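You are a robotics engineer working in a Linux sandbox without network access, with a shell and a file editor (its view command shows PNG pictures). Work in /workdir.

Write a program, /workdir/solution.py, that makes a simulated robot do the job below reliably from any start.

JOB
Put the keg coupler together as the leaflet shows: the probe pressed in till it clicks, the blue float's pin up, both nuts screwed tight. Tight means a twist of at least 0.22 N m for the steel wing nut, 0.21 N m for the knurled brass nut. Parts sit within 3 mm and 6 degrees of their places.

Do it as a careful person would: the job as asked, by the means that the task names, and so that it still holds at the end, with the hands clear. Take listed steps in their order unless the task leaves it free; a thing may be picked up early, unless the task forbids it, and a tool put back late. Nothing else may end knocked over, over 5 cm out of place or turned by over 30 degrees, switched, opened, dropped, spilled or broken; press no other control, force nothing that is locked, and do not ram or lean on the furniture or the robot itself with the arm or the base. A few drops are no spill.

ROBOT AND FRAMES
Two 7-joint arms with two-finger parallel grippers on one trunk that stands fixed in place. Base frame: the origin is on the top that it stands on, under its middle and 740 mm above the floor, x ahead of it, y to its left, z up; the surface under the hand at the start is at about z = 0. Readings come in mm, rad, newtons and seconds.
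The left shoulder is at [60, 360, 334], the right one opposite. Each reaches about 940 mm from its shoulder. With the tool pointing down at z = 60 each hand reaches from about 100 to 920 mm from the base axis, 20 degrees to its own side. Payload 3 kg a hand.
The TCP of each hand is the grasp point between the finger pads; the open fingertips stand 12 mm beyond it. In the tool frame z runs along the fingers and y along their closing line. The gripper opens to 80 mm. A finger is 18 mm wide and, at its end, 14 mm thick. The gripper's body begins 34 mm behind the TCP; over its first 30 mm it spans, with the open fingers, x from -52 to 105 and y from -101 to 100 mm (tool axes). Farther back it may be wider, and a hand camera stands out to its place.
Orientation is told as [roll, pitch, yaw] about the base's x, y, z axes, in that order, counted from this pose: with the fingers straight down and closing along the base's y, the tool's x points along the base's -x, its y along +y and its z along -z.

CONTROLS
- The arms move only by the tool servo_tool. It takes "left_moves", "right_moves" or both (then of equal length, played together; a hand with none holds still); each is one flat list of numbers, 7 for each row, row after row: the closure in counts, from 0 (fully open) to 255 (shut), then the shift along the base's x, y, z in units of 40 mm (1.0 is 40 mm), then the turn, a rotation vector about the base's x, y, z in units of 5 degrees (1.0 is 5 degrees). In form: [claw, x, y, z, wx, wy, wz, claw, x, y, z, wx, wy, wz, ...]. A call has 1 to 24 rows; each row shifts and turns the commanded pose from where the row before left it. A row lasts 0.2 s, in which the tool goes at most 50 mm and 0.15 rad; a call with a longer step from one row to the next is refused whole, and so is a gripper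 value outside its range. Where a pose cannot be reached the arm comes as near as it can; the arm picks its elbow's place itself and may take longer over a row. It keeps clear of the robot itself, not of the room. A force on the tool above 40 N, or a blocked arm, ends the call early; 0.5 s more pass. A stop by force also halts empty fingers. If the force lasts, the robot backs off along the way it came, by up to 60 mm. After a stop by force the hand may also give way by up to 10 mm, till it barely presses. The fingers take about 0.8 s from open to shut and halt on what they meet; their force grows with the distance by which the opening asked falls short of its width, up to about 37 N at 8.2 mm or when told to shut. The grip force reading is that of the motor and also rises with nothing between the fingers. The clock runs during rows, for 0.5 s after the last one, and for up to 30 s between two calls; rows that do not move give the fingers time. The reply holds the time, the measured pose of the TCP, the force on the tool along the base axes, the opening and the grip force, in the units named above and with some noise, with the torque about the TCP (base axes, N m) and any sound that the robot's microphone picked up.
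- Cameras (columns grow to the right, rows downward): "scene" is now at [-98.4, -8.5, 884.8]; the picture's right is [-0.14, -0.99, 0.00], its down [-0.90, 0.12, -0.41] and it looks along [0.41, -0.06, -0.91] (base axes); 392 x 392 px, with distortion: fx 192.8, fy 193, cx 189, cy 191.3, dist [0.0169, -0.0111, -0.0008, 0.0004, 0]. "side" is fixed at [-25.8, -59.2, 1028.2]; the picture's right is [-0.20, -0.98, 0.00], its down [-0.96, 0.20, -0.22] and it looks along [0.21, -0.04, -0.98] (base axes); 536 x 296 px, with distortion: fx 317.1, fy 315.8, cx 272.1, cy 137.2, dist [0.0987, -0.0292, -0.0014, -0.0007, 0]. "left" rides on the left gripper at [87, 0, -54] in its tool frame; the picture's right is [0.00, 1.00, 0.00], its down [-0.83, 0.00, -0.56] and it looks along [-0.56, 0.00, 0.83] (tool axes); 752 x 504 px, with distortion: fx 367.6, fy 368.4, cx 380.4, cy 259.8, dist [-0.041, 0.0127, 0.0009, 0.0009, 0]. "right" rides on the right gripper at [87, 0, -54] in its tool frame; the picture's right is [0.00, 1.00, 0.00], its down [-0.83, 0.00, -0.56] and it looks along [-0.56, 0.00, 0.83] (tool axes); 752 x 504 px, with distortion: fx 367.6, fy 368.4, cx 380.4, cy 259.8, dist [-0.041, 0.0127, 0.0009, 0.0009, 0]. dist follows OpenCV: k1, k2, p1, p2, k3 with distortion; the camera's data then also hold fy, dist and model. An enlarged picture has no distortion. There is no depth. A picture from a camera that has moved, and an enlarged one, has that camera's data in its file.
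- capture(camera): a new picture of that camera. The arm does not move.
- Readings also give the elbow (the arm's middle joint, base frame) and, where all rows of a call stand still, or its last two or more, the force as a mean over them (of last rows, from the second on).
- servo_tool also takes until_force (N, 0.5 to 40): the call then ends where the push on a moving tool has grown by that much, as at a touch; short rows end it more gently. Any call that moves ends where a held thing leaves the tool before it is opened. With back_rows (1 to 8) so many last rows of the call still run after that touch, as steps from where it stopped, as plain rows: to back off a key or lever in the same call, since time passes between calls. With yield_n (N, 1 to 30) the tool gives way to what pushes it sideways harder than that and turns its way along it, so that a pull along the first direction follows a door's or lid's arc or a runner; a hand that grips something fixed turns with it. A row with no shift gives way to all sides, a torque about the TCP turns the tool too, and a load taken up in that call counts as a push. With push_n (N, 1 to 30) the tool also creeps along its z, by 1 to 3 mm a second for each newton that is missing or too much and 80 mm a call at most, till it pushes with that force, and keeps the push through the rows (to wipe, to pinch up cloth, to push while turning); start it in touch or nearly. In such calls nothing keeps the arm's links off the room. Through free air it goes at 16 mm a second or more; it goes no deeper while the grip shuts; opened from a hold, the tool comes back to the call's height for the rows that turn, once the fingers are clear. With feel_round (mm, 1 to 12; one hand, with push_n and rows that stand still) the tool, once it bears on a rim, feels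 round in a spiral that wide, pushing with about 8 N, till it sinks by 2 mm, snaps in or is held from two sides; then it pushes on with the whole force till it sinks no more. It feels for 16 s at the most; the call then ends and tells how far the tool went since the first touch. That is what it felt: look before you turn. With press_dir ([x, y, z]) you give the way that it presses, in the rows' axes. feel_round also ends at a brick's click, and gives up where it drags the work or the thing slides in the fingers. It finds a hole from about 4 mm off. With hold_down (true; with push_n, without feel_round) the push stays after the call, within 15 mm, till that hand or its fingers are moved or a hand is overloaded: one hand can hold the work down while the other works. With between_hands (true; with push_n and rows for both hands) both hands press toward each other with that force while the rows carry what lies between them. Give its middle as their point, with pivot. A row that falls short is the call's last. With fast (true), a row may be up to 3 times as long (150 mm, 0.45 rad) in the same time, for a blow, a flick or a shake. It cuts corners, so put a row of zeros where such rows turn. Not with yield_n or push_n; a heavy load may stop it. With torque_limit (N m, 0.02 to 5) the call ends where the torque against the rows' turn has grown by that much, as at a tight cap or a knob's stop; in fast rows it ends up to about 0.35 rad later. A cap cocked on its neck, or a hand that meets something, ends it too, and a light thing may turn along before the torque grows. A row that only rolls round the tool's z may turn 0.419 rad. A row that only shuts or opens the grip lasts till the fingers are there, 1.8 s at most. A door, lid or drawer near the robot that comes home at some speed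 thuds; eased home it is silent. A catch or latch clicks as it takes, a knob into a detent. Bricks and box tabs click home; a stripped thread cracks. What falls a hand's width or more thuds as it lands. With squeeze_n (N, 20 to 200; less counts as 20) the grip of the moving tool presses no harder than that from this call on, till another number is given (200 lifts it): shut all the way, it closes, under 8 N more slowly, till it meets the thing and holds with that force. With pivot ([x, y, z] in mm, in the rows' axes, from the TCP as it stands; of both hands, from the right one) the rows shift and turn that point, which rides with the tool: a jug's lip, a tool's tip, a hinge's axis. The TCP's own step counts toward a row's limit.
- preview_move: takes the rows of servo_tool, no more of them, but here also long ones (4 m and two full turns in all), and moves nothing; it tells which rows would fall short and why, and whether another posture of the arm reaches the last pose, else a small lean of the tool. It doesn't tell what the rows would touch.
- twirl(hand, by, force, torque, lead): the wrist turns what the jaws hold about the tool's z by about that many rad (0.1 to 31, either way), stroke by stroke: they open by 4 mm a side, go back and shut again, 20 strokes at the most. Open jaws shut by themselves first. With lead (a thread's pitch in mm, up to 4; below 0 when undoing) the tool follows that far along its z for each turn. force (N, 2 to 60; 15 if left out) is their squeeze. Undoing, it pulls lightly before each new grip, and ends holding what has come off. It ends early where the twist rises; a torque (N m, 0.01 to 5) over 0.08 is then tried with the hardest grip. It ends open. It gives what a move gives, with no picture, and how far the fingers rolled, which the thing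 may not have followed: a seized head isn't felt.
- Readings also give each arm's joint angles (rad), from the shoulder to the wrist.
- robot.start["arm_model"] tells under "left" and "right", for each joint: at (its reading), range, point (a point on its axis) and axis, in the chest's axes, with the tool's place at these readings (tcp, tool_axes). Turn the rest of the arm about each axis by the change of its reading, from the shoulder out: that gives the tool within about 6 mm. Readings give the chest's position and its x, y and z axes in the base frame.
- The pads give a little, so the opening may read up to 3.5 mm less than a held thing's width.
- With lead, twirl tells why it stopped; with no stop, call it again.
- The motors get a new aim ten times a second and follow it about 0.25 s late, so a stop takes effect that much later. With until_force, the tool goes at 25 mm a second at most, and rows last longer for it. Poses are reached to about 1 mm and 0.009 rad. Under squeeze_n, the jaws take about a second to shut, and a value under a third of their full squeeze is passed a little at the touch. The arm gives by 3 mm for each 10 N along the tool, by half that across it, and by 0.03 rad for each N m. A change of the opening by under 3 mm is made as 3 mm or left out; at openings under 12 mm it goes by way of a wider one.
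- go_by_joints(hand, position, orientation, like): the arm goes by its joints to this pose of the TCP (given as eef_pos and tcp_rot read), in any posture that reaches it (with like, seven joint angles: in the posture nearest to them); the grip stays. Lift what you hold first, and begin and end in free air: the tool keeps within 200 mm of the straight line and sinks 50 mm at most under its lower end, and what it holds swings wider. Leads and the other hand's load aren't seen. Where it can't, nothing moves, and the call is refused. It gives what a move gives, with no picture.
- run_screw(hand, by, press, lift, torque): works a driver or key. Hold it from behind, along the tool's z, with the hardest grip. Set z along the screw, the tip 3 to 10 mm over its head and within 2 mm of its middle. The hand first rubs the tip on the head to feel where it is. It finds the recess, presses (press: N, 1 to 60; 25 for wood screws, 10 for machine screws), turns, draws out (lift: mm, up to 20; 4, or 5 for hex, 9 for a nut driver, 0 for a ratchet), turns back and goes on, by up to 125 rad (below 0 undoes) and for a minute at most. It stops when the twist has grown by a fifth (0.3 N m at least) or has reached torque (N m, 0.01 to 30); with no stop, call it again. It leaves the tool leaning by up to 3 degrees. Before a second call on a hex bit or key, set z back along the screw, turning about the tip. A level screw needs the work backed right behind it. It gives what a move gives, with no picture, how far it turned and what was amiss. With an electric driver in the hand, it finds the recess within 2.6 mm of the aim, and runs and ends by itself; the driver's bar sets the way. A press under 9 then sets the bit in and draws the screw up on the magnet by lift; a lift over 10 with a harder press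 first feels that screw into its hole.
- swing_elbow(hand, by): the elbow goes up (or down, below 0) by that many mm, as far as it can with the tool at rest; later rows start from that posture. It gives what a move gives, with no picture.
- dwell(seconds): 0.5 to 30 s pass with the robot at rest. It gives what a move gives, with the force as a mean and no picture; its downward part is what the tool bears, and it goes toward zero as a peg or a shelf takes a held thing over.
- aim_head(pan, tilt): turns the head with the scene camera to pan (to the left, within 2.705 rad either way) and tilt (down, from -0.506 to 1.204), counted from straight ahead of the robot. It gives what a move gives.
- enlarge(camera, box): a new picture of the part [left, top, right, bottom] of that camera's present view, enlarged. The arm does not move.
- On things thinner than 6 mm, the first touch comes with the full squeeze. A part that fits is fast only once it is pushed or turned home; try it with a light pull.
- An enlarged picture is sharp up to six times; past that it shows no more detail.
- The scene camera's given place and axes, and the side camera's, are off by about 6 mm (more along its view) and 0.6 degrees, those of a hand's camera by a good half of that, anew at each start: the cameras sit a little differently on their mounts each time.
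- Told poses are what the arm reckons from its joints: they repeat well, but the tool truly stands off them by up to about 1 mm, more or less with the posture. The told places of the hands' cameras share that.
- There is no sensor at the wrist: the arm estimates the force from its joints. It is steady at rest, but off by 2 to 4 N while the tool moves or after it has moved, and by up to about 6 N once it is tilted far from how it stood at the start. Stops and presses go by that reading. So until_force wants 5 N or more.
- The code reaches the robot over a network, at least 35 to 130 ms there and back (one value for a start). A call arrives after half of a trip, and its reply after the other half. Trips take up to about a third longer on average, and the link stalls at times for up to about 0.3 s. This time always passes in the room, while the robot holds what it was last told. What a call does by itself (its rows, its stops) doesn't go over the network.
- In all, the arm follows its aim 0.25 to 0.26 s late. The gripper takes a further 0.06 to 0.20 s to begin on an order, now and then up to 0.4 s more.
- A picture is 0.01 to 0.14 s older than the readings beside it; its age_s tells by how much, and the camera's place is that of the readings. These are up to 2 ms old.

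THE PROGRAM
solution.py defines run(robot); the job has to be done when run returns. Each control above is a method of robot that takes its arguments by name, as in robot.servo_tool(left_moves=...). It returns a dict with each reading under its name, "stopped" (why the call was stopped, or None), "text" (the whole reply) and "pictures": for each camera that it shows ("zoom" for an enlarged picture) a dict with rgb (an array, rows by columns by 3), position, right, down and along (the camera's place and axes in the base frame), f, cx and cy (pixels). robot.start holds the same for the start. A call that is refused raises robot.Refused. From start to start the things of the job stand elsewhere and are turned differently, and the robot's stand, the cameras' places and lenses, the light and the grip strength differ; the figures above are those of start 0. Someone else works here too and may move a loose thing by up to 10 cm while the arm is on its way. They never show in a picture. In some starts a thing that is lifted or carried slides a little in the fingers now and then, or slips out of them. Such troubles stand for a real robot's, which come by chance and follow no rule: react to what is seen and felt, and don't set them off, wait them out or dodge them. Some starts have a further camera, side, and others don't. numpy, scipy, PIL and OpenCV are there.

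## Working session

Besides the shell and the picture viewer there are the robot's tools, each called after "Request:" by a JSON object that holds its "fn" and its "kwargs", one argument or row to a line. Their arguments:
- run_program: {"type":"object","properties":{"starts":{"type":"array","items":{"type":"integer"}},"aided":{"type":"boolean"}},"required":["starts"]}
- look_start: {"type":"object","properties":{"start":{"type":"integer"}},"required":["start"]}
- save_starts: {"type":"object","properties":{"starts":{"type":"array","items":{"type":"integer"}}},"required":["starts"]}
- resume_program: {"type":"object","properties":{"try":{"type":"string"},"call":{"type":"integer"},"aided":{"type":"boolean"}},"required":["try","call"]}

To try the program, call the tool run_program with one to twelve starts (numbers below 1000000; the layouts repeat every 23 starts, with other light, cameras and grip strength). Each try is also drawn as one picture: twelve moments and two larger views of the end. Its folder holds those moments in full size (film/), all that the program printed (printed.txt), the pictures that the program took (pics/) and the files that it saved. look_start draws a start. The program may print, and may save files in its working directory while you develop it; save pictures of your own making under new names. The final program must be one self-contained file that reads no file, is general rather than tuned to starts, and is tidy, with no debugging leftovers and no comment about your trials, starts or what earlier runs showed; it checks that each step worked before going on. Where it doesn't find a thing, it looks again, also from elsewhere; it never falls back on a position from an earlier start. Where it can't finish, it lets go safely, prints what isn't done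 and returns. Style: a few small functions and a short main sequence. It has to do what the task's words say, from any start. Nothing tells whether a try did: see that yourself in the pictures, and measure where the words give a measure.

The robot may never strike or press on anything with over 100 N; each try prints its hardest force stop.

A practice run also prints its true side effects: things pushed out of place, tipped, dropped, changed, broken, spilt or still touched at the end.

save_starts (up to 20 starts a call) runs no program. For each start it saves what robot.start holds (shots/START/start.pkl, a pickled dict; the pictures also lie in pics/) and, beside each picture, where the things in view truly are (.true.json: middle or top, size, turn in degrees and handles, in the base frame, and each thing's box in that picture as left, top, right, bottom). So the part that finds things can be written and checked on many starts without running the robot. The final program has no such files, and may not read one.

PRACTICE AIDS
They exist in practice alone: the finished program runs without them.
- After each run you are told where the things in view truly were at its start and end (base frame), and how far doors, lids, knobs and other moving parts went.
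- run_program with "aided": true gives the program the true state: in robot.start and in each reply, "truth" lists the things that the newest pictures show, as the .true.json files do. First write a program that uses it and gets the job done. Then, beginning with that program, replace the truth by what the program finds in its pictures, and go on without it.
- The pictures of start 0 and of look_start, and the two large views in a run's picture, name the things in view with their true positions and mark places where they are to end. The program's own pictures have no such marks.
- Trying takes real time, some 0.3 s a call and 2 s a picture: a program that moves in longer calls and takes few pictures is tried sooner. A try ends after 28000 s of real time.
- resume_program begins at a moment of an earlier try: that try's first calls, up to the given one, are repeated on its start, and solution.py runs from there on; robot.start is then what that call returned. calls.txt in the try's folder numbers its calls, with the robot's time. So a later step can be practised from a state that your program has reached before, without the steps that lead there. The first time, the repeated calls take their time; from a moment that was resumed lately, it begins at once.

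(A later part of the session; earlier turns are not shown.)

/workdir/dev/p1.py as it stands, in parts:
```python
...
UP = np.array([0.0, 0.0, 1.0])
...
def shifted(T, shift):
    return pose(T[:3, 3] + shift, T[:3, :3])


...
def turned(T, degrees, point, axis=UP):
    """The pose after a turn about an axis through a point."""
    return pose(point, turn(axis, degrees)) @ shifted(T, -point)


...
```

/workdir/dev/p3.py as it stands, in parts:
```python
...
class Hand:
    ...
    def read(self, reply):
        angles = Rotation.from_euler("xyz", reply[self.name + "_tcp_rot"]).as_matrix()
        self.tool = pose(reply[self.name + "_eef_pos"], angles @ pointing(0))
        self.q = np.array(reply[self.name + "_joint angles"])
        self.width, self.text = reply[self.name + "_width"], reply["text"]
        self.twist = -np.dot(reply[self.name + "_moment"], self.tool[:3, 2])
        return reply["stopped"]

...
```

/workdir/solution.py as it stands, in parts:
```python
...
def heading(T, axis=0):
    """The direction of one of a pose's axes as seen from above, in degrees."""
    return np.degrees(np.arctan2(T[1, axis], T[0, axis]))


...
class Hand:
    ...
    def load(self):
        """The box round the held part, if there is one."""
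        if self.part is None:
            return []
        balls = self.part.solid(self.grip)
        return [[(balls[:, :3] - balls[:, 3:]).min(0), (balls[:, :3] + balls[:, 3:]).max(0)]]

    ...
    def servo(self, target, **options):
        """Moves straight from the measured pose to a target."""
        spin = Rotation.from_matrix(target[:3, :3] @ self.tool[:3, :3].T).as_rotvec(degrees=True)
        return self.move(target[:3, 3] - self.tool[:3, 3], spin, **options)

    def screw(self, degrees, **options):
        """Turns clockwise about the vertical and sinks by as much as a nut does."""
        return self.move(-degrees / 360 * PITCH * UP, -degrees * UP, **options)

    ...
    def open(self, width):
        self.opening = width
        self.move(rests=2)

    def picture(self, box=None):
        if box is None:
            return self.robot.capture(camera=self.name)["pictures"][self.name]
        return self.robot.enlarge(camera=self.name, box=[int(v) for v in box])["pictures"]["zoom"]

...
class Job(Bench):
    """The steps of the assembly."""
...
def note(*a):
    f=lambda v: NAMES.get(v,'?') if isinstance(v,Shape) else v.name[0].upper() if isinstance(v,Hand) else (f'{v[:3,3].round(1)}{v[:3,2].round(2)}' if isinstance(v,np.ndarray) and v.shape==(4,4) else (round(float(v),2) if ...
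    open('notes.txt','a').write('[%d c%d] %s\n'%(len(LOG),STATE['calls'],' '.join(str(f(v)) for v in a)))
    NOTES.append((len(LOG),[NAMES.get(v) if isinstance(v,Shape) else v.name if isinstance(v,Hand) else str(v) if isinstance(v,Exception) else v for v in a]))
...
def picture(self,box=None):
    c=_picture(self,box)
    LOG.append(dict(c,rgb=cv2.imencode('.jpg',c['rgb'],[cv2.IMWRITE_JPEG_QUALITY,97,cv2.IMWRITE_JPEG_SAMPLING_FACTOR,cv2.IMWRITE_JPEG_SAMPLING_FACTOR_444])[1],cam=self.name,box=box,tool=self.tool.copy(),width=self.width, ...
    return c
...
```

```bash
cd /workdir/runs; grep -E "^c(38[0-8]|73[3-9]) " 030_start2/moves.txt | cut -c1-330; grep -nE "^ *(38[3-7]|73[6-9])\b" 030_start2/calls.txt | cut -c1-300; echo ==6; grep -v find_part 030_start6/notes.txt | sed -n '/STEP mount VALVE/,/STEP mount BRASS_TAIL/p' | cut -c1-200; grep -E "^c(39[7-9]|40[0-6]) " 030_start6/moves.txt | cut -c1-200
```

```text
c380 621 r2.0 move<open<wind l [329.4, -49.8, 136.6] w28.4 F[-0.3, 0.4, -0.3] Mz0.09 
c381 622 r3.6 move<screw<wind l [329.7, -49.8, 136.5] w28.4 F[0.2, -0.4, -0.3] Mz-0.09 
c382 624 r3.1 move<screw<wind l [329.9, -49.8, 136.3] w28.4 F[3.5, -0.2, -0.5] Mz0.18 
c383 626 r3.3 move<screw<wind l [330.4, -49.9, 136.2] w28.4 F[2.8, 1.0, -0.2] Mz-0.05 
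c384 628 r3.3 move<screw<wind l [330.3, -50.1, 136.2] w28.4 F[0.0, 0.2, -0.8] Mz-0.28 stopped in row 5 (left hand): the torque grew by the amount asked; the commanded pose is now the measured one
c385 629 r1.8 move<screw<wind l [330.4, -50.1, 136.2] w28.4 F[0.4, 0.6, -0.2] Mz-0.14 stopped in row 1 (left hand): the torque grew by the amount asked; the commanded pose is now the measured one
c386 630 r1.1 move<open<wind l [330.6, -50.3, 136.2] w68.4 F[-0.2, 0.6, -1.5] Mz-0.01 stopped in row 1 (left hand): the force on the tool passed its limit at 40 N (the readings are from after the stop); the commanded pose is now the measured one
c387 631 r0.7 move<recover<attempt l [330.7, -50.4, 136.3] w75.7 F[-0.1, 0.5, -1.5] Mz0.0 
c388 633 r0.8 move<withdraw<recover l [329.1, -50.3, 181.1] w75.7 F[-1.2, 0.3, -2.3] Mz0.16 
c733 1205 r0.9 move<screw<wind l [330.3, -110.2, 105.1] w43.6 F[-0.4, 1.2, -2.0] Mz0.12 
c734 1206 r0.7 move<wind<tighten l [329.0, -110.1, 104.9] w43.6 F[0.2, 1.0, -1.3] Mz0.05 
c735 1207 r1.5 move<open<wind l [329.7, -109.9, 104.9] w29.5 F[2.4, 2.0, -1.5] Mz-0.07 
c736 1209 r2.3 move<screw<wind l [330.0, -109.9, 104.8] w29.5 F[0.5, -0.6, -1.0] Mz-0.01 
c737 1211 r2.6 move<screw<wind l [330.2, -110.0, 104.6] w29.5 F[1.5, -1.6, 0.0] Mz0.16 
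c738 1212 r1.1 move<open<wind l [329.6, -109.5, 104.8] w34.5 F[-1.8, 0.4, -1.7] Mz0.01 stopped in row 1 (left hand): the force on the tool passed its limit at 40 N (the readings are from after the stop); the commanded pose is now the measured one
c739 1213 r0.6 move<recover<attempt l [329.5, -109.5, 104.8] w44.4 F[-1.6, 0.4, -1.9] Mz0.01 
383:383 625.8 s servo_tool
384:384 627.7 s servo_tool
385:385 628.7 s servo_tool
386:386 629.7 s servo_tool
387:387 631.2 s servo_tool
736:736 1209.0 s servo_tool
737:737 1210.6 s servo_tool
738:738 1211.6 s servo_tool
739:739 1212.8 s servo_tool
==6
[62 c370] STEP mount VALVE t 558.3
[62 c372] plan take R 20.25 [367.2  -3.3  34.6][-0.29 -0.04 -0.96] w 26.0 t 0.0
[62 c372] POSTURE off 0.2 travel<go<park
[63 c382] take loc VALVE [360.9  -2.8   8.2][0. 0. 1.] d[-0.6  1.2 -0. ] v1 0.47 p0.70 err[-0.1  0.2  0.2] tilt0
[64 c389] grip VALVE R [-2.3  0.5 26.5][ 0.3  -0.02 -0.96] d[-0.2  0.4 -0.2] bias -0.82 w 16.3 [0.45, 0.45] err[0.1 0.5 0.5] tilt1
[64 c389] plan put R 5.65 [ 333.7 -114.5  105.5][-0.19  0.23 -0.96] w 26.3 t 0
[66 c396] check_base fit PORT [ 329.7 -110.2    0. ][0. 0. 1.] d[-0.4 -0.1  0. ] v2 0.62 p0.89 
[67 c397] grip VALVE R [-2.4  0.5 26.4][ 0.3  -0.02 -0.95] d[-0.  -0.  -0.1] bias -0.64 w 16.3 [0.42, 0.42] err[0.3 0.2 0.9] tilt1
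[67 c402] EVENT move<insert<put stopped in row 7 (right hand): the force on the tool passed its limit at 40 N (the readings are from after the stop); the commanded pose is now the measured one
[67 c402] TROUBLE stopped in row 7 (right hand): the force on the tool passed its limit at 40 N (the readings are from after the stop); the commanded pose is now the measured one
[67 c402] insert VALVE entry 90.0 depth 76.5 off [0.5 0.1] foot 77.08 calls 5
[67 c402] RETRY mount VALVE t 629.7
[67 c405] plan lay R 2.14 [ 344.6 -236.5   26.4][-0.24 -0.2  -0.95] w 32.1 t 0
[67 c411] plan take L 1.63 [ 340.3 -239.3   27.9][ 0.  0. -1.] w 33.0 t 0.0
[69 c422] take loc VALVE [ 338.9 -239.7    0.5][ 0.02 -0.01  1.  ] d[-1.  -0.7 -1. ] v2 0.62 p0.85 err[0.1 0.2 0.5] tilt0
[70 c429] grip VALVE L [ 0.   0.1 27. ][-0.02  0.   -1.  ] d[-0.1  0.1 -0.1] bias -0.33 w 15.8 [0.64, 0.64] err[ 0.1 -0.1  0.7] tilt1
[70 c429] plan put L 4.88 [ 330.2 -109.5  105.5][-0.02 -0.02 -1.  ] w 25.8 t 0
[72 c435] check_base fit PORT [ 330.1 -110.6    0.3][0. 0. 1.] d[ 0.3 -0.2  0.3] v2 0.66 p0.91 
[73 c436] grip VALVE L [ 0.   0.1 27. ][-0.03  0.   -1.  ] d[-0.  0. -0.] bias -0.19 w 15.8 [0.65, 0.65] err[0.1 0.3 0.2] tilt0
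[73 c441] insert VALVE entry 90.0 depth 75.5 off [ 0.2 -0.3] foot 75.57 calls 5
[75 c451] sits fit VALVE.crown [ 330.4 -110.5   75.5][0. 0. 1.] d[-0. -0.  0.] v2 0.65 p0.72 err[ 0.4 -0.5  0.5] tilt0
[75 c451] STEP mount BRASS_TAIL t 700.9
c398 624 r1.2 move<insert<put r [333.3, -114.2, 128.4] w16.3 F[0.8, -1.7, 0.0] Mz-0.22 
c399 625 r0.9 move<insert<put r [332.9, -114.1, 121.8] w16.3 F[1.0, -2.2, 1.2] Mz-0.19 
c400 626 r0.8 move<insert<put r [332.9, -115.0, 117.8] w16.3 F[1.3, -2.6, 0.9] Mz-0.21 
c401 628 r1.8 move<insert<put r [334.3, -114.8, 109.6] w16.3 F[0.3, -2.8, -0.8] Mz-0.12 
c402 630 r2.3 move<insert<put r [333.8, -114.4, 103.0] w17.9 F[3.0, -1.4, -0.4] Mz-0.22 stopped in row 7 (right hand): the force on the tool passed its limit at 40 N (the readings are from after the s
c403 631 r1.0 move<recover<attempt l [277.9, 360.0, 602.9] w50.4 F[1.3, -0.7, 0.4] Mz0.06 
c404 632 r1.2 move<recover<attempt r [333.7, -114.4, 103.1] w18.1 F[2.1, -1.9, 0.0] Mz-0.3 
c405 634 r1.9 move<withdraw<recover r [333.2, -114.7, 155.8] w18.1 F[1.2, -2.1, -2.5] Mz-0.24 
c406 636 r2.8 travel<go<approach r [357.2, -326.3, 158.3] w18.1 F[2.0, -1.3, -1.2] Mz-0.32 
```

```bash
cd /workdir/runs; grep -v find_part 030_start8/notes.txt | sed -n '/STEP mount BRASS_TAIL/,$p' | cut -c1-200; cd ../dev; ./tw 030_start8 540 600; echo; ./tw 030_start8 690 716; echo; ./tw 030_start8 1490 1522
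```

```text
[76 c415] STEP mount BRASS_TAIL t 721.9
[82 c431] plan take L 1.53 [ 383.7 -342.1   49.8][ 0.  0. -1.] w 23.2 t 0.0
[82 c433] REFUSED go_by_joints travel<go<approach it found no way there; nothing moved left [288.61 381.16 684.74] [-0.16 -1.04  0.05  2.08 -0.03  1.64  1.1 ] from [ 0.17 -0.15  0.33  2.22  0.31  1.6 
[84 c443] take loc BRASS_TAIL [ 383.5 -342.6   21.4][0. 0. 1.] d[-0.2 -0.5 -0.3] v2 0.54 p0.66 err[0.5 0.4 1.2] tilt0
[85 c450] grip BRASS_TAIL L [ 0.4  0.  28.1][ 0.01  0.   -1.  ] d[-0.   0.8 -0. ] bias 0.52 w 7.9 [0.55, 0.55] err[0.8 0.3 0.4] tilt0
[85 c450] plan put L 0.77 [ 330.2 -111.   122.1][-0.    0.01 -1.  ] w 17.9 t 0
[87 c457] check_base fit VALVE.crown [ 329.9 -110.8   75.6][0. 0. 1.] d[ 0.  -0.5 -0.4] v2 0.59 p0.57 err[-0.  -0.8  0.6] tilt0
[88 c458] grip BRASS_TAIL L [ 0.5  0.  28.2][ 0.01  0.   -1.  ] d[ 0. -0.  0.] bias 0.55 w 7.9 [0.41, 0.41] err[ 0.2 -0.2  1.2] tilt1
[88 c462] insert BRASS_TAIL entry 95.62 depth 91.0 off [ 0.9 -0.2] foot 91.65 calls 4
[90 c472] sits fit BRASS_TAIL.crown [ 330.2 -110.9   91.5][0.01 0.01 1.  ] d[-0. -0.  0.] v2 0.48 p0.61 err[0.3 0.2 1.2] tilt0
[90 c472] STEP mount BRASS_NUT t 813.0
[90 c474] plan take L 1.38 [ 201.2 -109.3   20. ][ 0.  0. -1.] w 45.0 t 0.0
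[92 c482] take loc BRASS_NUT [ 200.6 -109.3    0.6][0. 0. 1.] d[-0.6  0.  -0.4] v2 0.34 p0.38 err[-0.4 -0.3  0.4] tilt0
[93 c489] grip BRASS_NUT L [-0.2 -0.  18.7][-0.01  0.01 -1.  ] d[-0.1 -0.1 -0.1] bias -0.67 w 30.4 [0.62, 0.62] err[ 0.7 -0.4  0.7] tilt0
[93 c489] plan put L 1.58 [ 330.1 -110.5  109.2][ 0.01 -0.   -1.  ] w 40.4 t 0
[95 c496] check_base fit BRASS_TAIL.crown [ 330.3 -111.    91.6][0.   0.01 1.  ] d[ 0.1 -0.1  0.2] v2 0.49 p0.60 err[0.3 0.1 1.4] tilt0
[96 c497] grip BRASS_NUT L [-0.2  0.  18.7][-0.01  0.   -1.  ] d[0. 0. 0.] bias -0.72 w 30.4 [0.59, 0.59] err[0.  0.2 0.7] tilt0
[96 c504] insert BRASS_NUT entry 129.13 depth 87.5 off [-0.1  0.9] foot 88.08 calls 7
[98 c513] sits fit BRASS_NUT [ 330.2 -109.9   88.3][ 0. -0.  1.] d[-0.  0. -0.] v2 0.54 p0.61 err[0.2 0.1 1. ] tilt0
[98 c513] STEP tighten BRASS_NUT t 877.3
[98 c515] plan tighten L 10.9 [ 330.1 -110.3  105. ][ 0.  0. -1.] w 44 t 90
[98 c716] TROUBLE it does not get tight
[98 c716] RETRY tighten BRASS_NUT t 1197.7
[100 c727] sits fit BRASS_NUT [ 330.1 -110.1   82.2][ 0.01 -0.    1.  ] d[-0.  -0.  -0.1] v2 0.46 p0.60 err[ 0.2 -0.1 -0.1] tilt0
[100 c727] NOT SEATED BRASS_NUT
[100 c727] plan tighten L 13.13 [ 330.1 -110.3  105. ][ 0.  0. -1.] w 44 t 60
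[100 c1001] TROUBLE it does not get tight
[100 c1001] RETRY tighten BRASS_NUT t 1615.8
[102 c1012] sits fit BRASS_NUT [ 330.2 -110.    82.9][0. 0. 1.] d[-0. -0. -0.] v2 0.53 p0.62 err[0.2 0.  0.7] tilt0
[102 c1012] plan tighten L 16.48 [ 330.1 -110.3  105. ][ 0.  0. -1.] w 44 t 40
[102 c1417] TROUBLE it does not get tight
[102 c1417] RETRY tighten BRASS_NUT t 2168.4
[104 c1428] sits fit BRASS_NUT [ 330.2 -109.9   82.8][0.01 0.01 1.  ] d[-0.   0.1 -0.2] v2 0.37 p0.56 err[0.3 0.2 0.6] tilt0
[104 c1428] plan tighten L 17.67 [ 330.1 -110.3  105. ][ 0.  0. -1.] w 44 t 90
[106 c1525] sits fit BRASS_NUT [ 330.3 -110.    82.4][0. 0. 1.] d[-0. -0. -0.] v2 0.49 p0.61 err[0.4 0.  0.2] tilt0
[106 c1525] STEP finish t 2317.1
[106 c1530] END real 2964.93 cpu 185.22 robot 2326.6 {'servo_tool': [1309.0, 2217.0], 'go_by_joints': [115.0, 158.0], 'capture': [8.0, 9.0], 'enlarge': [98.0, 131.0]}
c540 z104.8 w30.2 F 2 0 3 Mz0.04 	c541 z104.6 w30.2 F 2 2 1 Mz0.0 	c542 z104.5 w30.2 F 4 0 0 Mz0.04 
c543 z105.6 w44.3 F 0 -2 0 Mz-0.05 	c544 z105.5 w44.3 F 0 -1 1 Mz0.11 	c545 z105.4 w44.3 F 0 0 0 Mz0.03 
c546 z105.4 w30.2 F 1 1 0 Mz0.06 	c547 z105.2 w30.2 F 0 -2 0 Mz0.01 	c548 z105.1 w30.2 F 0 -1 0 Mz0.15 
c549 z104.9 w30.2 F 0 -1 -1 Mz0.14 	c550 z105.0 w44.3 F 0 -2 0 Mz0.15 	c551 z106.0 w44.3 F 1 0 1 Mz0.13 
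c552 z104.8 w44.3 F 0 0 0 Mz0.24 	c553 z104.8 w30.2 F 2 0 1 Mz0.24 	c554 z104.7 w30.2 F 0 0 3 Mz0.06 
c555 z104.5 w30.2 F 4 1 3 Mz0.17 	c556 z104.4 w30.2 F 4 1 2 Mz0.02 	c557 z104.3 w44.1 F 0 0 2 Mz-0.01 
c558 z105.6 w44.1 F 1 -4 1 Mz-0.02 	c559 z104.2 w44.1 F 0 -1 2 Mz0.07 	c560 z104.3 w30.1 F 2 -1 1 Mz0.07 
c561 z104.1 w30.1 F 1 0 0 Mz0.04 	c562 z104.1 w30.1 F 0 -2 1 Mz-0.04 	c563 z104.0 w30.1 F -4 -2 0 Mz0.13 
c564 z102.8 w44.1 F 0 -2 2 Mz0.12 	c565 z105.2 w44.1 F 1 0 0 Mz0.01 	c566 z105.2 w44.1 F 0 -2 0 Mz0.02 
c567 z105.3 w30.1 F 1 0 2 Mz-0.06 	c568 z105.1 w30.1 F 1 -1 1 Mz0.11 	c569 z105.0 w30.1 F 0 -3 0 Mz-0.02 
c570 z104.8 w30.1 F 0 0 1 Mz0.05 	c571 z104.8 w44.1 F 0 0 1 Mz0.08 	c572 z105.6 w44.1 F 0 -1 2 Mz-0.11 
c573 z105.6 w44.1 F 0 -1 0 Mz-0.06 	c574 z105.5 w30.1 F 2 0 0 Mz0.01 	c575 z105.4 w30.1 F 0 -2 0 Mz0.08 
c576 z105.2 w30.1 F 0 0 0 Mz0.06 	c577 z105.1 w30.1 F 1 0 2 Mz0.01 	c578 z105.0 w44.1 F 1 -1 2 Mz0.03 
c579 z105.3 w44.1 F 1 -3 2 Mz0.15 	c580 z105.2 w44.1 F 0 -1 1 Mz0.09 	c581 z105.4 w30.1 F 3 -2 2 Mz0.07 
c582 z105.2 w30.1 F 1 0 2 Mz0.18 	c583 z104.9 w30.1 F 0 0 0 Mz0.1 	c584 z104.7 w30.1 F -3 0 2 Mz0.15 
c585 z105.2 w44.1 F -1 -1 1 Mz0.11 	c586 z105.6 w44.1 F 1 -2 0 Mz-0.09 	c587 z105.2 w44.1 F 1 -2 1 Mz-0.1 
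c588 z105.4 w30.1 F 3 -1 0 Mz-0.06 	c589 z105.2 w30.1 F 2 1 1 Mz0.17 	c590 z105.1 w29.9 F 0 -3 1 Mz0.12 
c591 z104.9 w29.9 F 0 0 2 Mz0.15 	c592 z104.9 w43.9 F 0 -1 2 Mz0.12 	c593 z105.6 w43.9 F -1 -1 0 Mz0.15 
c594 z105.5 w43.9 F 0 0 1 Mz0.11 	c595 z104.5 w29.9 F 3 0 1 Mz0.11 	c596 z104.4 w29.9 F -1 0 0 Mz0.13 
c597 z104.3 w29.7 F 4 -4 0 Mz0.06 	c598 z104.2 w29.7 F 4 -6 0 Mz0.03 	c599 z105.1 w43.7 F 2 -1 0 Mz-0.07 
c600 z105.6 w43.7 F 0 -1 2 Mz0.21 		

c690 z105.4 w30.4 F 0 -3 0 Mz0.17 	c691 z105.4 w30.4 F -1 -1 1 Mz0.17 	c692 z105.4 w44.5 F 0 -1 0 Mz0.02 
c693 z105.1 w44.5 F 0 -1 1 Mz0.01 	c694 z105.2 w44.5 F 0 -2 0 Mz0.03 	c695 z105.1 w30.4 F 0 -1 1 Mz-0.06 
c696 z105.2 w30.4 F 0 -3 1 Mz0.18 	c697 z105.3 w30.4 F -1 -1 2 Mz0.07 	c698 z105.2 w30.4 F -1 -2 2 Mz0.25 
c699 z105.2 w44.5 F 0 -2 1 Mz0.14 	c700 z106.0 w44.5 F 1 0 0 Mz0.24 	c701 z105.1 w44.5 F 0 -2 0 Mz0.03 
c702 z105.0 w30.4 F 1 -1 0 Mz0.05 	c703 z105.0 w30.4 F 1 -1 0 Mz0.17 	c704 z105.0 w29.9 F 0 -2 1 Mz-0.13 
c705 z105.1 w29.9 F 0 0 0 Mz0.02 	c706 z105.1 w29.9 F 0 0 1 Mz-0.13 	c707 z105.2 w30.4 F -1 0 2 Mz0.07 
c708 z105.1 w44.5 F 0 -1 2 Mz-0.09 	c709 z105.6 w44.5 F 0 0 1 Mz0.06 	c710 z104.6 w44.5 F 0 -2 0 Mz0.09 
c711 z104.6 w30.4 F 1 0 1 Mz0.2 	c712 z104.7 w30.4 F 0 -1 1 Mz0.1 	c713 z104.7 w30.4 F 1 -2 1 Mz0.24 
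c714 z104.7 w30.4 F 0 -2 4 Mz0.11 	c715 z104.7 w30.4 F 1 -1 2 Mz0.4 	c716 z104.7 w44.5 F 1 -1 2 Mz0.22 

c1490 z105.1 w44.1 F 1 -1 0 Mz-0.04 	c1491 z104.9 w30.2 F 1 0 0 Mz0.03 	c1492 z104.9 w30.4 F 3 0 2 Mz0.22 
c1493 z104.8 w30.4 F 1 2 4 Mz0.1 	c1494 z104.9 w29.9 F 3 -1 2 Mz-0.08 	c1495 z105.0 w30.1 F 0 -3 1 Mz0.06 
c1496 z105.2 w29.9 F 2 -2 0 Mz0.01 	c1497 z105.2 w30.2 F 1 -3 3 Mz0.3 	c1498 z105.1 w44.3 F 0 -2 2 Mz0.03 
c1499 z105.6 w44.3 F 0 -2 0 Mz-0.04 	c1500 z104.6 w44.3 F 0 0 1 Mz-0.07 	c1501 z104.5 w30.1 F 1 0 1 Mz-0.03 
c1502 z104.4 w30.2 F 1 0 2 Mz0.37 	c1503 z104.4 w30.2 F 2 1 3 Mz0.19 	c1504 z104.4 w29.9 F 1 0 3 Mz0.09 
c1505 z104.4 w29.5 F 1 0 1 Mz0.35 	c1506 z104.4 w30.1 F -2 0 0 Mz0.36 	c1507 z104.4 w30.2 F 0 -4 0 Mz0.22 
c1508 z104.4 w30.2 F 0 -3 0 Mz0.1 	c1509 z104.4 w29.9 F 1 -1 -1 Mz0.04 	c1510 z104.4 w29.5 F 3 -2 0 Mz0.48 
c1511 z104.4 w30.1 F -1 -4 0 Mz0.4 	c1512 z104.4 w30.2 F 0 -2 -1 Mz0.19 	c1513 z104.4 w30.2 F 1 0 -1 Mz0.17 
c1514 z104.4 w29.9 F 0 -1 0 Mz0.04 	c1515 z104.4 w29.5 F 0 -1 -1 Mz0.43 	c1516 z104.9 w43.6 F 2 -1 2 Mz-0.04 
c1517 z149.9 w43.6 F 0 -3 0 Mz0.06 	c1518 z149.8 w49.7 F 1 -2 0 Mz0.09 	c1519 z197.6 w49.7 F 1 -1 1 Mz0.07 
c1520 z155.2 w49.7 F 1 -2 1 Mz0.08 	c1521 z154.2 w49.7 F 1 -1 1 Mz0.08 	
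```

```bash
cd /workdir/runs; echo ==12; grep -v find_part 030_start12/notes.txt | sed -n '/STEP mount VALVE/,/STEP mount BRASS_TAIL/p;/STEP mount BRASS_NUT/,/STEP tighten/p' | cut -c1-200; ../dev/tw 030_start12 485 500;  echo ==7; grep -v find_part 030_start7/notes.txt | sed -n '/STEP mount VALVE/,/STEP mount BRASS_TAIL/p' | cut -c1-200; echo ==11; grep -v find_part 030_start11/notes.txt | sed -n '/STEP mount SEAL/,$p' | head -12| cut -c1-200
```

```text
==12
[69 c379] STEP mount VALVE t 597.4
[69 c381] plan take L 2.66 [419.1  -4.5  28.4][ 0.  0. -1.] w 33.0 t 0.0
[69 c382] TROUBLE no free way for the left arm
[69 c382] RETRY mount VALVE t 602.8
[69 c384] plan take L 8.76 [419.1  -4.5  28.4][ 0.  0. -1.] w 33.0 t 0.0
[69 c385] POSTURE off 0.17 travel<go<approach
[70 c390] take loc VALVE [420.   -4.9   1.9][0. 0. 1.] d[ 1.  -0.4 -0. ] v1 0.55 p0.91 err[1.  0.1 1.9] tilt0
[71 c397] grip VALVE L [ 0.2  0.1 26.8][-0. -0. -1.] d[0.1 0.2 0.2] bias 0.35 w 16.8 [0.56, 0.56] err[ 1.1 -0.6  1.7] tilt0
[71 c397] plan put L 5.04 [ 330.4 -109.8  105.3][-0. -0. -1.] w 26.8 t 0
[73 c404] check_base fit PORT [ 329.5 -110.3    0.7][0.01 0.   1.  ] d[-0.4 -0.3  0.7] v2 0.57 p0.86 
[74 c405] grip VALVE L [ 0.1  0.1 26.7][-0. -0. -1.] d[-0.  0. -0.] bias 0.51 w 16.8 [0.58, 0.58] err[0.1 0.6 1.6] tilt0
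[74 c410] insert VALVE entry 90.0 depth 75.5 off [0.4 0.1] foot 76.0 calls 5
[76 c419] sits fit VALVE.crown [ 329.8 -110.5   75.8][0. 0. 1.] d[-0. -0.  0.] v2 0.66 p0.67 err[-0.1 -0.5  0.8] tilt0
[76 c419] STEP mount BRASS_TAIL t 660.7
[84 c457] STEP mount BRASS_NUT t 711.6
[84 c459] plan take L 1.93 [197.3 -56.2  19. ][ 0.  0. -1.] w 45.0 t 0.0
[86 c468] take loc BRASS_NUT [197.3 -56.7   0.7][0. 0. 1.] d[-0.  -0.5  0.7] v2 0.46 p0.45 err[0.3 0.3 0.5] tilt0
[87 c475] grip BRASS_NUT L [ 0.2  0.1 18.8][-0.01  0.   -1.  ] d[-0.2  0.1 -0.3] bias -0.19 w 30.0 [0.49, 0.49] err[0.3 0.3 0.9] tilt0
[87 c475] plan put L 1.64 [ 329.3 -110.6  109.3][-0.   -0.01 -1.  ] w 40.0 t 0
[89 c483] check_base fit BRASS_TAIL.crown [ 329.3 -110.8   91.8][0.   0.01 1.  ] d[-0.1 -0.   0.2] v2 0.44 p0.42 err[0.4 0.4 1.5] tilt0
[90 c484] grip BRASS_NUT L [ 0.2  0.1 18.9][-0.01  0.   -1.  ] d[ 0. -0.  0.] bias -0.1 w 30.0 [0.47, 0.47] err[0.6 0.5 0.8] tilt0
[90 c528] TROUBLE it does not go in
[90 c528] insert BRASS_NUT entry 129.29 depth 87.5 off [0.5 1.8] foot 95.84 calls 44
[90 c528] RETRY mount BRASS_NUT t 807.1
[90 c530] plan lay L 1.16 [440.  139.8  19.5][ 0.  0. -1.] w 43.5 t 0
[90 c539] plan take L 1.83 [440.7 139.9  22.6][ 0.  0. -1.] w 45.0 t 0.0
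[92 c546] take loc BRASS_NUT [439.3 141.7   0.8][ 0.01 -0.01  1.  ] d[-1.3  1.7 -2.8] v2 0.52 p0.53 err[0.4 0.6 0.6] tilt0
[93 c553] grip BRASS_NUT L [ 0.  -0.  19.2][ 0.    0.01 -1.  ] d[-0.   0.1 -0. ] bias -0.58 w 30.2 [0.51, 0.51] err[-0.1  0.5  0.7] tilt1
[93 c553] plan put L 1.66 [ 329.3 -110.7  109.7][ 0.  0. -1.] w 40.2 t 0
[95 c561] check_base fit BRASS_TAIL.crown [ 330.2 -108.9   91.5][0.   0.01 1.  ] d[ 0.9  1.9 -0.3] v2 0.49 p0.46 err[0.3 0.3 1.3] tilt0
[96 c562] grip BRASS_NUT L [ 0.  -0.  19.2][ 0.    0.01 -1.  ] d[ 0. -0.  0.] bias -0.47 w 30.2 [0.46, 0.46] err[0.8 0.4 0.7] tilt1
[96 c569] insert BRASS_NUT entry 129.01 depth 87.5 off [-0.4 -0.6] foot 88.55 calls 7
[98 c578] sits fit BRASS_NUT [ 330.3 -110.    88.1][ 0. -0.  1.] d[-0.  0. -0.] v2 0.55 p0.65 err[0.3 0.  0.9] tilt0
[98 c578] STEP tighten BRASS_NUT t 889.2
c485 z160.6 w30.0 F 0 0 -1 Mz-0.01 	c486 z153.8 w30.0 F 1 0 -1 Mz0.03 	c487 z150.4 w30.0 F 1 0 0 Mz0.0 
c488 z139.3 w30.0 F 1 0 0 Mz-0.01 	c489 z127.1 w30.0 F 1 0 0 Mz0.15 	c490 z116.9 w30.0 F 1 0 -1 Mz0.15 
c491 z109.5 w29.5 F 0 0 0 Mz0.1 stopped	c492 z111.5 w29.5 F 0 -2 -2 Mz0.05 	c493 z112.4 w29.5 F 0 -2 -2 Mz0.0 
c494 z112.2 w29.5 F 0 0 -1 Mz0.02 stopped	c495 z114.3 w29.5 F 0 0 -2 Mz-0.03 	c496 z115.6 w29.5 F 0 0 -2 Mz-0.05 
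c497 z109.9 w29.5 F 1 0 0 Mz0.04 stopped	c498 z112.8 w29.5 F 1 0 -2 Mz-0.04 	c499 z112.5 w29.5 F 2 -1 -2 Mz-0.04 
c500 z112.5 w29.5 F 1 -1 -1 Mz-0.04 stopped		
==7
[84 c428] STEP mount VALVE t 705.7
[84 c430] plan take L 1.85 [ 248.6 -152.3   28. ][ 0.  0. -1.] w 33.0 t 0.0
[86 c439] take loc VALVE [ 249.2 -154.     0.5][0. 0. 1.] d[ 0.6 -1.7 -0.9] v2 0.71 p0.81 err[ 0.2 -0.   0.5] tilt0
[87 c446] TROUBLE it is not properly in the fingers
[87 c446] grip VALVE L [-0.1 -0.1 26.9][ 0. -0. -1.] d[0. 0. 0.] bias 0 w 16.7 [0.01, 0.01] err[68.8  6.3 62.8] tilt65
[87 c446] RETRY mount VALVE t 734.7
[87 c448] plan lay L 2.23 [379.9 180.1  27.4][ 0.  0. -1.] w 30.7 t 0
[87 c456] plan take R 1.57 [378.9 180.1  26.7][ 0.  0. -1.] w 33.0 t 0.0
[89 c469] take loc VALVE [371.1 182.4   0.3][-0. -0.  1.] d[-7.9  2.3  0. ] v2 0.01 p0.05 err[190.  343.3   3.3] tilt65
[89 c469] TROUBLE it is not where it was
[89 c469] RETRY mount VALVE t 773.9
[103 c492] plan take L 4.32 [ 175.5 -159.4   19.3][ 0.  0. -1.] w 33.0 t 0.0
[105 c501] take loc VALVE [ 190.2 -160.     3.1][-0.9  -0.08  0.42] d[-1.1 -2.   0.1] v2 0.69 p0.81 err[0.2 0.3 0.3] tilt65
[106 c508] grip VALVE L [-16.5  -0.1  16.5][ 0.91  0.01 -0.42] d[-0.2 -0.1 -0.3] bias 0.54 w 16.7 [0.29, 0.29] err[-0.5  0.3  1.3] tilt65
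[106 c508] plan put L 5.35 [ 333.7 -117.3  104.4][-0.43  0.8  -0.42] w 26.7 t 0
[107 c513] grip VALVE L [-16.5  -0.1  16.5][ 0.91  0.01 -0.42] d[-0. -0. -0.] bias 0.57 w 16.7 [0.49, 0.49] err[ 0.5 -0.2  1.1] tilt0
[107 c518] insert VALVE entry 90.0 depth 79.5 off [-0.  -0.2] foot 81.23 calls 5
[109 c529] sits fit VALVE.crown [ 329.7 -109.5   75.7][-0.  0.  1.] d[ 0. -0.  0.] v2 0.69 p0.72 err[-0.3 -0.4  0.7] tilt0
[109 c529] STEP mount BRASS_TAIL t 897.0
==11
[39 c145] STEP mount SEAL t 240.6
[39 c147] plan take R 2.06 [192.  102.6  40.8][ 0.  0. -1.] w 32.0 t 0.0
[41 c159] take loc SEAL [191.1 103.2  25.6][0. 0. 1.] d[-0.9  0.6 -1. ] v2 0.43 p0.96 err[0.1 0.2 0.1] tilt0
[42 c166] grip SEAL R [-1.2  0.2 12.9][-0.02 -0.07 -1.  ] d[-0.9  0.4 -1.1] bias 0.21 w 17.5 [0.51, 0.51] err[-0.3 -0.1  0.3] tilt4
[42 c166] plan lay R 2.57 [440.2 238.7  14. ][ 0.  0. -1.] w 31.5 t 0
[42 c172] plan take R 1.18 [440.6 240.4  15. ][ 0.  0. -1.] w 32.0 t 0.0
[44 c179] take loc SEAL [440.5 239.6   0.9][0.06 0.03 1.  ] d[ 0.  -0.7 -0. ] v2 0.41 p0.96 err[-0.4 -0.3  0.4] tilt0
[45 c186] grip SEAL R [-0.7  0.1 13.7][-0.02 -0.03 -1.  ] d[-0.2  0.  -0.2] bias 0.15 w 16.2 [0.52, 0.5] err[-0.9  0.5  0.5] tilt2
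[45 c186] plan put R 5.07 [331.1 -51.  140.7][-0.01  0.04 -1.  ] w 26.2 t 0
[46 c191] EVENT move<examine<check_base stopped in row 9 (right hand): the held thing left the tool; the commanded pose is now the measured one
[46 c191] TROUBLE stopped in row 9 (right hand): the held thing left the tool; the commanded pose is now the measured one
[46 c191] RETRY mount SEAL t 304.8
```

```bash
cd /workdir/dev; grep -nE " 87[0-9]\.[0-9] s" ../runs/030_start8/calls.txt; grep -iE "refus" ../runs/030_start8/calls.txt; cat > x_t1.py <<'EOF'
def nutyaw(hand):
    hand.picture()
    t=[t for t in STATE['truth'] if 'brass nut' in t['name']]
    return (t[0]['yaw'],t[0]['centre'][2]) if t else None
def wind(self, hand, way, lead_in, hub):
    angle=lambda: (heading(way.tools[1]) - heading(hand.tool) + 90) % 360 - 90
    def back():
        hand.open(way.width); hand.screw(-angle(), fast=True, rests=1); hand.servo(way.tools[1], rests=1)
    def trial(tag,deg,grip=True,**k):
        if grip: hand.open(0)
        m0,a0=hand.twist,angle()
        st=hand.screw(deg,**k)
        note(tag,deg,k,'stopped',st,'turned',angle()-a0,'twist',m0,hand.twist,'w',hand.width,'nut',nutyaw(hand))
    note('start',nutyaw(hand), [l for l in hand.text.split('\n') if 'grip' in l])
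    for lim in (0.1,0.15,0.2,0.25,0.3):
        back(); trial('air',60,False,torque_limit=lim)
    last=nutyaw(hand)[0]; slips=0
    for k in range(22):
        back(); trial('wind',90,torque_limit=0.7)
        if k==0: note([l for l in hand.text.split('\n') if 'grip' in l])
        y=nutyaw(hand)[0]
        slips+=abs((last-y)%360-90)>45; last=y
        if slips>=3: break
    for lim in (0.15,0.2,0.25,0.3,0.35,0.4,0.5,0.6):
        back(); trial('tight',60,torque_limit=lim)
    for lim in (0.1,0.15,0.2,0.25,0.3,0.35,0.4,0.5,0.6):
        back(); hand.screw(45,rests=1); trial('loosen',-20,torque_limit=lim,rests=0)
    hand.open(way.width)
    raise SystemExit
Job.wind=wind
EOF
./res 030_start8 513 tighten BRASS_NUT x_t1.py; tail -5 ../solution.py; python3 -c "
import pickle;d=pickle.load(open('/workdir/runs/030_start8/log.pkl','rb'));print(d['log'][97]['truth'])"
```

```text
508:508 870.0 s go_by_joints
509:509 871.1 s servo_tool
510:510 871.2 s enlarge
511:511 874.1 s servo_tool
512:512 874.2 s enlarge
513:513 877.3 s servo_tool
514:514 879.3 s servo_tool
    for lim in (0.1,0.15,0.2,0.25,0.3,0.35,0.4,0.5,0.6):
        back(); hand.screw(45,rests=1); trial('loosen',-20,torque_limit=lim,rests=0)
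    hand.open(way.width)
    raise SystemExit
Job.wind=wind
[{'name': 'black seal', 'centre': [330.0, -50.0, 124.0], 'size': [18.0, 18.0, 5.0], 'yaw': 41.0, 'tilt': 0, 'foot_top_z': [122.0, 127.0]}, {'name': 'steel hose tail', 'centre': [330.0, -49.0, 144.0], 'size': [20.0, 20.0, 44.0], 'yaw': 139.0, 'tilt': 0, 'foot_top_z': [122.0, 167.0]}, {'name': 'red gas valve', 'centre': [330.0, -110.0, 85.0], 'size': [19.0, 19.0, 20.0], 'yaw': 141.0, 'tilt': 0, 'foot_top_z': [75.0, 95.0]}, {'name': 'brass hose tail', 'centre': [330.0, -111.0, 109.0], 'size': [20.0, 20.0, 38.0], 'yaw': 70.0, 'tilt': 0, 'foot_top_z': [91.0, 128.0]}, {'name': 'steel probe', 'centre': [330.0, -50.0, 82.0], 'size': [28.0, 28.0, 84.0], 'yaw': 114.0, 'tilt': 0, 'foot_top_z': [40.0, 124.0]}, {'name': 'steel wing nut', 'centre': [330.0, -50.0, 126.0], 'size': [57.0, 30.0, 20.0], 'yaw': -61.0, 'tilt': 0, 'foot_top_z': [116.0, 136.0]}, {'name': 'knurled brass nut', 'centre': [330.0, -110.0, 97.0], 'size': [31.0, 31.0, 20.0], 'yaw': -69.0, 'tilt': 0, 'foot_top_z': [87.0, 107.0]}, {'name': 'gas parts holder', 'centre': [359.0, -299.0, 17.0], 'size': [150.0, 50.0, 34.0], 'yaw': -60.0, 'tilt': 0, 'foot_top_z': [0.0, 34.0]}, {'name': 'leaflet', 'centre': [593.0, -257.0, 133.0], 'size': [420.0, 193.0, 265.0], 'yaw': -91.0, 'tilt': 0, 'foot_top_z': [0.0, 265.0]}, {'name': 'beer parts holder', 'centre': [215.0, 175.0, 16.0], 'size': [150.0, 50.0, 32.0], 'yaw': -108.0, 'tilt': 0, 'foot_top_z': [0.0, 32.0]}]
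```

Request:
{"fn": "resume_program", "kwargs": {
  "try": "030_start8",
  "call": 513,
  "aided": true
}}

```text
start 8: the program ran to its end; ended at 1205 s after 251 calls; force stops 0; side effects: none; picture: runs/031_start8/film.png
truly, at the start (base frame, mm): black seal middle [199.0, 127.0, 28.0], turned 72.0 degrees; steel hose tail middle [359.0, -299.0, 43.0], turned 119.0 degrees; red gas valve middle [378.0, -9.0, 18.0], turned -157.0 degrees; brass hose tail middle [383.0, -343.0, 39.0], turned 119.0 degrees; steel probe middle [387.0, 104.0, 13.0], turned 114.0 degrees; steel wing nut middle [433.0, -77.0, 10.0], turned -12.0 degrees; knurled brass nut middle [201.0, -109.0, 10.0], turned -119.0 degrees; leaflet middle [593.0, -257.0, 133.0], turned -91.0 degrees; black linen tray middle [440.0, -660.0, 18.0], turned -90.0 degrees; gas parts holder middle [359.0, -299.0, 17.0], turned -61.0 degrees
truly, at the end (base frame, mm): black seal middle [330.0, -50.0, 124.0], turned 41.0 degrees; steel hose tail middle [330.0, -49.0, 144.0], turned 139.0 degrees; brass hose tail middle [330.0, -111.0, 109.0], turned 68.0 degrees; steel probe middle [330.0, -50.0, 82.0], turned 114.0 degrees; steel wing nut middle [330.0, -50.0, 126.0], turned -61.0 degrees; knurled brass nut middle [330.0, -110.0, 92.0], turned -50.0 degrees; gas parts holder middle [359.0, -299.0, 17.0], turned -61.0 degrees; leaflet middle [593.0, -257.0, 133.0], turned -91.0 degrees; beer parts holder middle [215.0, 175.0, 16.0], turned -108.0 degrees
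```

```bash
cd /workdir/runs; d=$(ls -d 031*); echo $d; cut -c1-220 $d/notes.txt
```

```text
031_start8
[0 c0] STEP tighten BRASS_NUT t 0
[0 c2] plan tighten L 10.9 [ 330.1 -110.3  105. ][ 0.  0. -1.] w 44 t 90
[1 c8] start (-71.0, 97.0) ['left_grip_force: 0.0', 'right_grip_force: 0.0']
[2 c13] air 60 {'torque_limit': 0.1} stopped False turned 60.05 twist 0.16 0.17 w 44.5 nut (-71.0, 97.0)
[3 c18] air 60 {'torque_limit': 0.15} stopped True turned 59.07 twist 0.02 0.22 w 44.5 nut (-71.0, 97.0)
[4 c23] air 60 {'torque_limit': 0.2} stopped False turned 60.33 twist 0.05 0.14 w 44.5 nut (-71.0, 97.0)
[5 c28] air 60 {'torque_limit': 0.25} stopped False turned 59.82 twist 0.04 -0.02 w 44.5 nut (-71.0, 97.0)
[6 c33] air 60 {'torque_limit': 0.3} stopped False turned 60.28 twist 0.05 0.09 w 44.5 nut (-71.0, 97.0)
[8 c40] wind 90 {'torque_limit': 0.7} stopped False turned 90.07 twist 0.08 0.04 w 30.1 nut (-161.0, 97.0)
[8 c40] ['left_grip_force: 29.4', 'right_grip_force: 0.0']
[10 c47] wind 90 {'torque_limit': 0.7} stopped False turned 89.95 twist 0.25 0.01 w 29.7 nut (106.0, 96.0)
[12 c54] wind 90 {'torque_limit': 0.7} stopped False turned 90.18 twist 0.06 0.04 w 29.7 nut (16.0, 96.0)
[14 c61] wind 90 {'torque_limit': 0.7} stopped False turned 90.13 twist 0.05 0.01 w 29.7 nut (-75.0, 95.0)
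[16 c68] wind 90 {'torque_limit': 0.7} stopped False turned 90.07 twist -0.09 -0.15 w 29.7 nut (-165.0, 95.0)
[18 c75] wind 90 {'torque_limit': 0.7} stopped False turned 90.13 twist 0.09 0.02 w 29.7 nut (105.0, 94.0)
[20 c82] wind 90 {'torque_limit': 0.7} stopped False turned 89.95 twist 0.23 0.19 w 29.7 nut (15.0, 94.0)
[22 c89] wind 90 {'torque_limit': 0.7} stopped False turned 89.95 twist -0.11 0.05 w 29.7 nut (-75.0, 93.0)
[24 c96] wind 90 {'torque_limit': 0.7} stopped False turned 90.24 twist 0.2 -0.04 w 29.7 nut (-165.0, 93.0)
[26 c103] wind 90 {'torque_limit': 0.7} stopped False turned 90.64 twist -0.01 -0.12 w 29.5 nut (104.0, 93.0)
[28 c110] wind 90 {'torque_limit': 0.7} stopped False turned 90.24 twist 0.07 0.02 w 29.7 nut (14.0, 92.0)
[30 c117] wind 90 {'torque_limit': 0.7} stopped False turned 89.84 twist 0.14 0.05 w 29.7 nut (-75.0, 92.0)
[32 c124] wind 90 {'torque_limit': 0.7} stopped False turned 89.84 twist -0.02 0.04 w 30.2 nut (-85.0, 92.0)
[34 c131] wind 90 {'torque_limit': 0.7} stopped False turned 89.84 twist -0.0 0.24 w 30.4 nut (-86.0, 92.0)
[36 c138] wind 90 {'torque_limit': 0.7} stopped False turned 89.9 twist -0.06 0.01 w 30.4 nut (-87.0, 92.0)
[38 c145] tight 60 {'torque_limit': 0.15} stopped True turned 4.98 twist 0.11 -0.02 w 30.1 nut (-86.0, 92.0)
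[39 c151] tight 60 {'torque_limit': 0.2} stopped True turned 12.32 twist 0.05 0.02 w 29.7 nut (-86.0, 92.0)
[40 c157] tight 60 {'torque_limit': 0.25} stopped True turned 13.01 twist 0.0 0.11 w 29.9 nut (-86.0, 92.0)
[41 c163] tight 60 {'torque_limit': 0.3} stopped True turned 12.26 twist 0.02 0.04 w 29.7 nut (-87.0, 92.0)
[42 c169] tight 60 {'torque_limit': 0.35} stopped False turned 59.7 twist 0.03 0.17 w 30.4 nut (-87.0, 92.0)
[43 c175] tight 60 {'torque_limit': 0.4} stopped False turned 59.99 twist 0.13 0.25 w 30.4 nut (-88.0, 92.0)
[44 c181] tight 60 {'torque_limit': 0.5} stopped False turned 59.59 twist -0.02 0.02 w 30.4 nut (-88.0, 92.0)
[45 c187] tight 60 {'torque_limit': 0.6} stopped False turned 59.93 twist -0.1 0.17 w 30.4 nut (-88.0, 92.0)
[46 c194] loosen -20 {'torque_limit': 0.1, 'rests': 0} stopped True turned -0.69 twist -0.0 -0.04 w 29.7 nut (-88.0, 92.0)
[47 c201] loosen -20 {'torque_limit': 0.15, 'rests': 0} stopped True turned -0.86 twist 0.05 -0.02 w 29.7 nut (-88.0, 92.0)
[48 c208] loosen -20 {'torque_limit': 0.2, 'rests': 0} stopped True turned -1.6 twist 0.03 0.03 w 29.5 nut (-88.0, 92.0)
[49 c215] loosen -20 {'torque_limit': 0.25, 'rests': 0} stopped True turned -2.12 twist 0.09 0.12 w 29.7 nut (-88.0, 92.0)
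[50 c222] loosen -20 {'torque_limit': 0.3, 'rests': 0} stopped True turned -2.58 twist 0.08 0.04 w 29.7 nut (-87.0, 92.0)
[51 c229] loosen -20 {'torque_limit': 0.35, 'rests': 0} stopped False turned -19.42 twist 0.16 -0.02 w 30.4 nut (-87.0, 92.0)
[52 c236] loosen -20 {'torque_limit': 0.4, 'rests': 0} stopped True turned -5.21 twist 0.15 0.17 w 29.7 nut (-84.0, 92.0)
[53 c243] loosen -20 {'torque_limit': 0.5, 'rests': 0} stopped False turned -19.82 twist -0.01 0.18 w 29.7 nut (-70.0, 92.0)
[54 c250] loosen -20 {'torque_limit': 0.6, 'rests': 0} stopped False turned -20.11 twist 0.06 0.06 w 30.2 nut (-50.0, 92.0)
[54 c251] END real 389.99 cpu 8.31 robot 1205.2 {'servo_tool': [195.0, 331.0], 'go_by_joints': [2.0, 1.0], 'capture': [54.0, 52.0]}
```

```bash
cd /workdir/dev; cat > x_t1.py <<'EOF'
def nutyaw(hand):
    hand.picture()
    t=[t for t in STATE['truth'] if 'brass nut' in t['name']]
    return (t[0]['yaw'],t[0]['centre'][2]) if t else None
def wind(self, hand, way, lead_in, hub):
    angle=lambda: (heading(way.tools[1]) - heading(hand.tool) + 90) % 360 - 90
    def back(a=0,dz=0):
        hand.open(way.width); hand.screw(a-angle(), fast=True, rests=1); hand.servo(shifted(turned(way.tools[1],-a,way.tools[1][:3,3]),dz*UP), rests=1)
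    def trial(tag,deg,grip=True,**k):
        if grip: hand.open(0)
        m0,a0=hand.twist,angle()
        st=hand.screw(deg,**k)
        note(tag,deg,k,'stopped',st,'turned',angle()-a0,'twist',m0,hand.twist,'w',hand.width,'z',hand.tool[2,3],'nut',nutyaw(hand))
    note('heading',heading(way.tools[1]))
    for k in range(15):
        back(); trial('wind',90,torque_limit=0.22)
    back(); trial('slip',90)
    back(); trial('slip',90,fast=True)
    back(); trial('slip',90,fast=True)
    back(25)
    for dz in (-4,-8):
      for lim in (0.3,0.4,0.5,0.7):
        back(25,dz); trial('deep',40,torque_limit=lim)
    for tq in (0.25,0.5):
        back(35,-8)
        try:
            r=hand.robot.twirl(hand=hand.name,by=0.4,force=60,torque=tq,lead=1.81); hand.read(r); note('twirl',tq,angle(),r['stopped'],r['text'].split('\n')[0],r['text'].split('\n')[-2:],nutyaw(hand))
        except Exception as e: note(e)
    for lim in (0.2,0.3,0.4,0.5,0.6,0.7):
        back(55,-8); trial('loosen',-20,torque_limit=lim,rests=0)
    hand.open(way.width)
    raise SystemExit
Job.wind=wind
EOF
./res 030_start8 513 tighten BRASS_NUT x_t1.py
```

```text
(no output)
```

Request:
{"fn": "resume_program", "kwargs": {
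  "try": "030_start8",
  "call": 513,
  "aided": true
}}

```text
start 8: the program ran to its end; ended at 1313 s after 337 calls; force stops 1, the hardest at 40 N; side effects: none; picture: runs/032_start8/film.png
truly, at the start (base frame, mm): black seal middle [199.0, 127.0, 28.0], turned 72.0 degrees; steel hose tail middle [359.0, -299.0, 43.0], turned 119.0 degrees; red gas valve middle [378.0, -9.0, 18.0], turned -157.0 degrees; brass hose tail middle [383.0, -343.0, 39.0], turned 119.0 degrees; steel probe middle [387.0, 104.0, 13.0], turned 114.0 degrees; steel wing nut middle [433.0, -77.0, 10.0], turned -12.0 degrees; knurled brass nut middle [201.0, -109.0, 10.0], turned -119.0 degrees; leaflet middle [593.0, -257.0, 133.0], turned -91.0 degrees; black linen tray middle [440.0, -660.0, 18.0], turned -90.0 degrees; gas parts holder middle [359.0, -299.0, 17.0], turned -61.0 degrees
truly, at the end (base frame, mm): steel hose tail middle [330.0, -49.0, 144.0], turned 139.0 degrees; brass hose tail middle [330.0, -111.0, 109.0], turned 67.0 degrees; steel probe middle [330.0, -50.0, 82.0], turned 114.0 degrees; steel wing nut middle [330.0, -50.0, 126.0], turned -61.0 degrees; knurled brass nut middle [330.0, -110.0, 92.0], turned -89.0 degrees; gas parts holder middle [359.0, -299.0, 17.0], turned -61.0 degrees; leaflet middle [593.0, -257.0, 133.0], turned -91.0 degrees; beer parts holder middle [215.0, 175.0, 16.0], turned -108.0 degrees
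tighten knurled brass nut - stopped in row 5 (left hand): the force on the tool passed its limit at 40 N (the readings are from after the stop); the commanded pose is now the measured one
```

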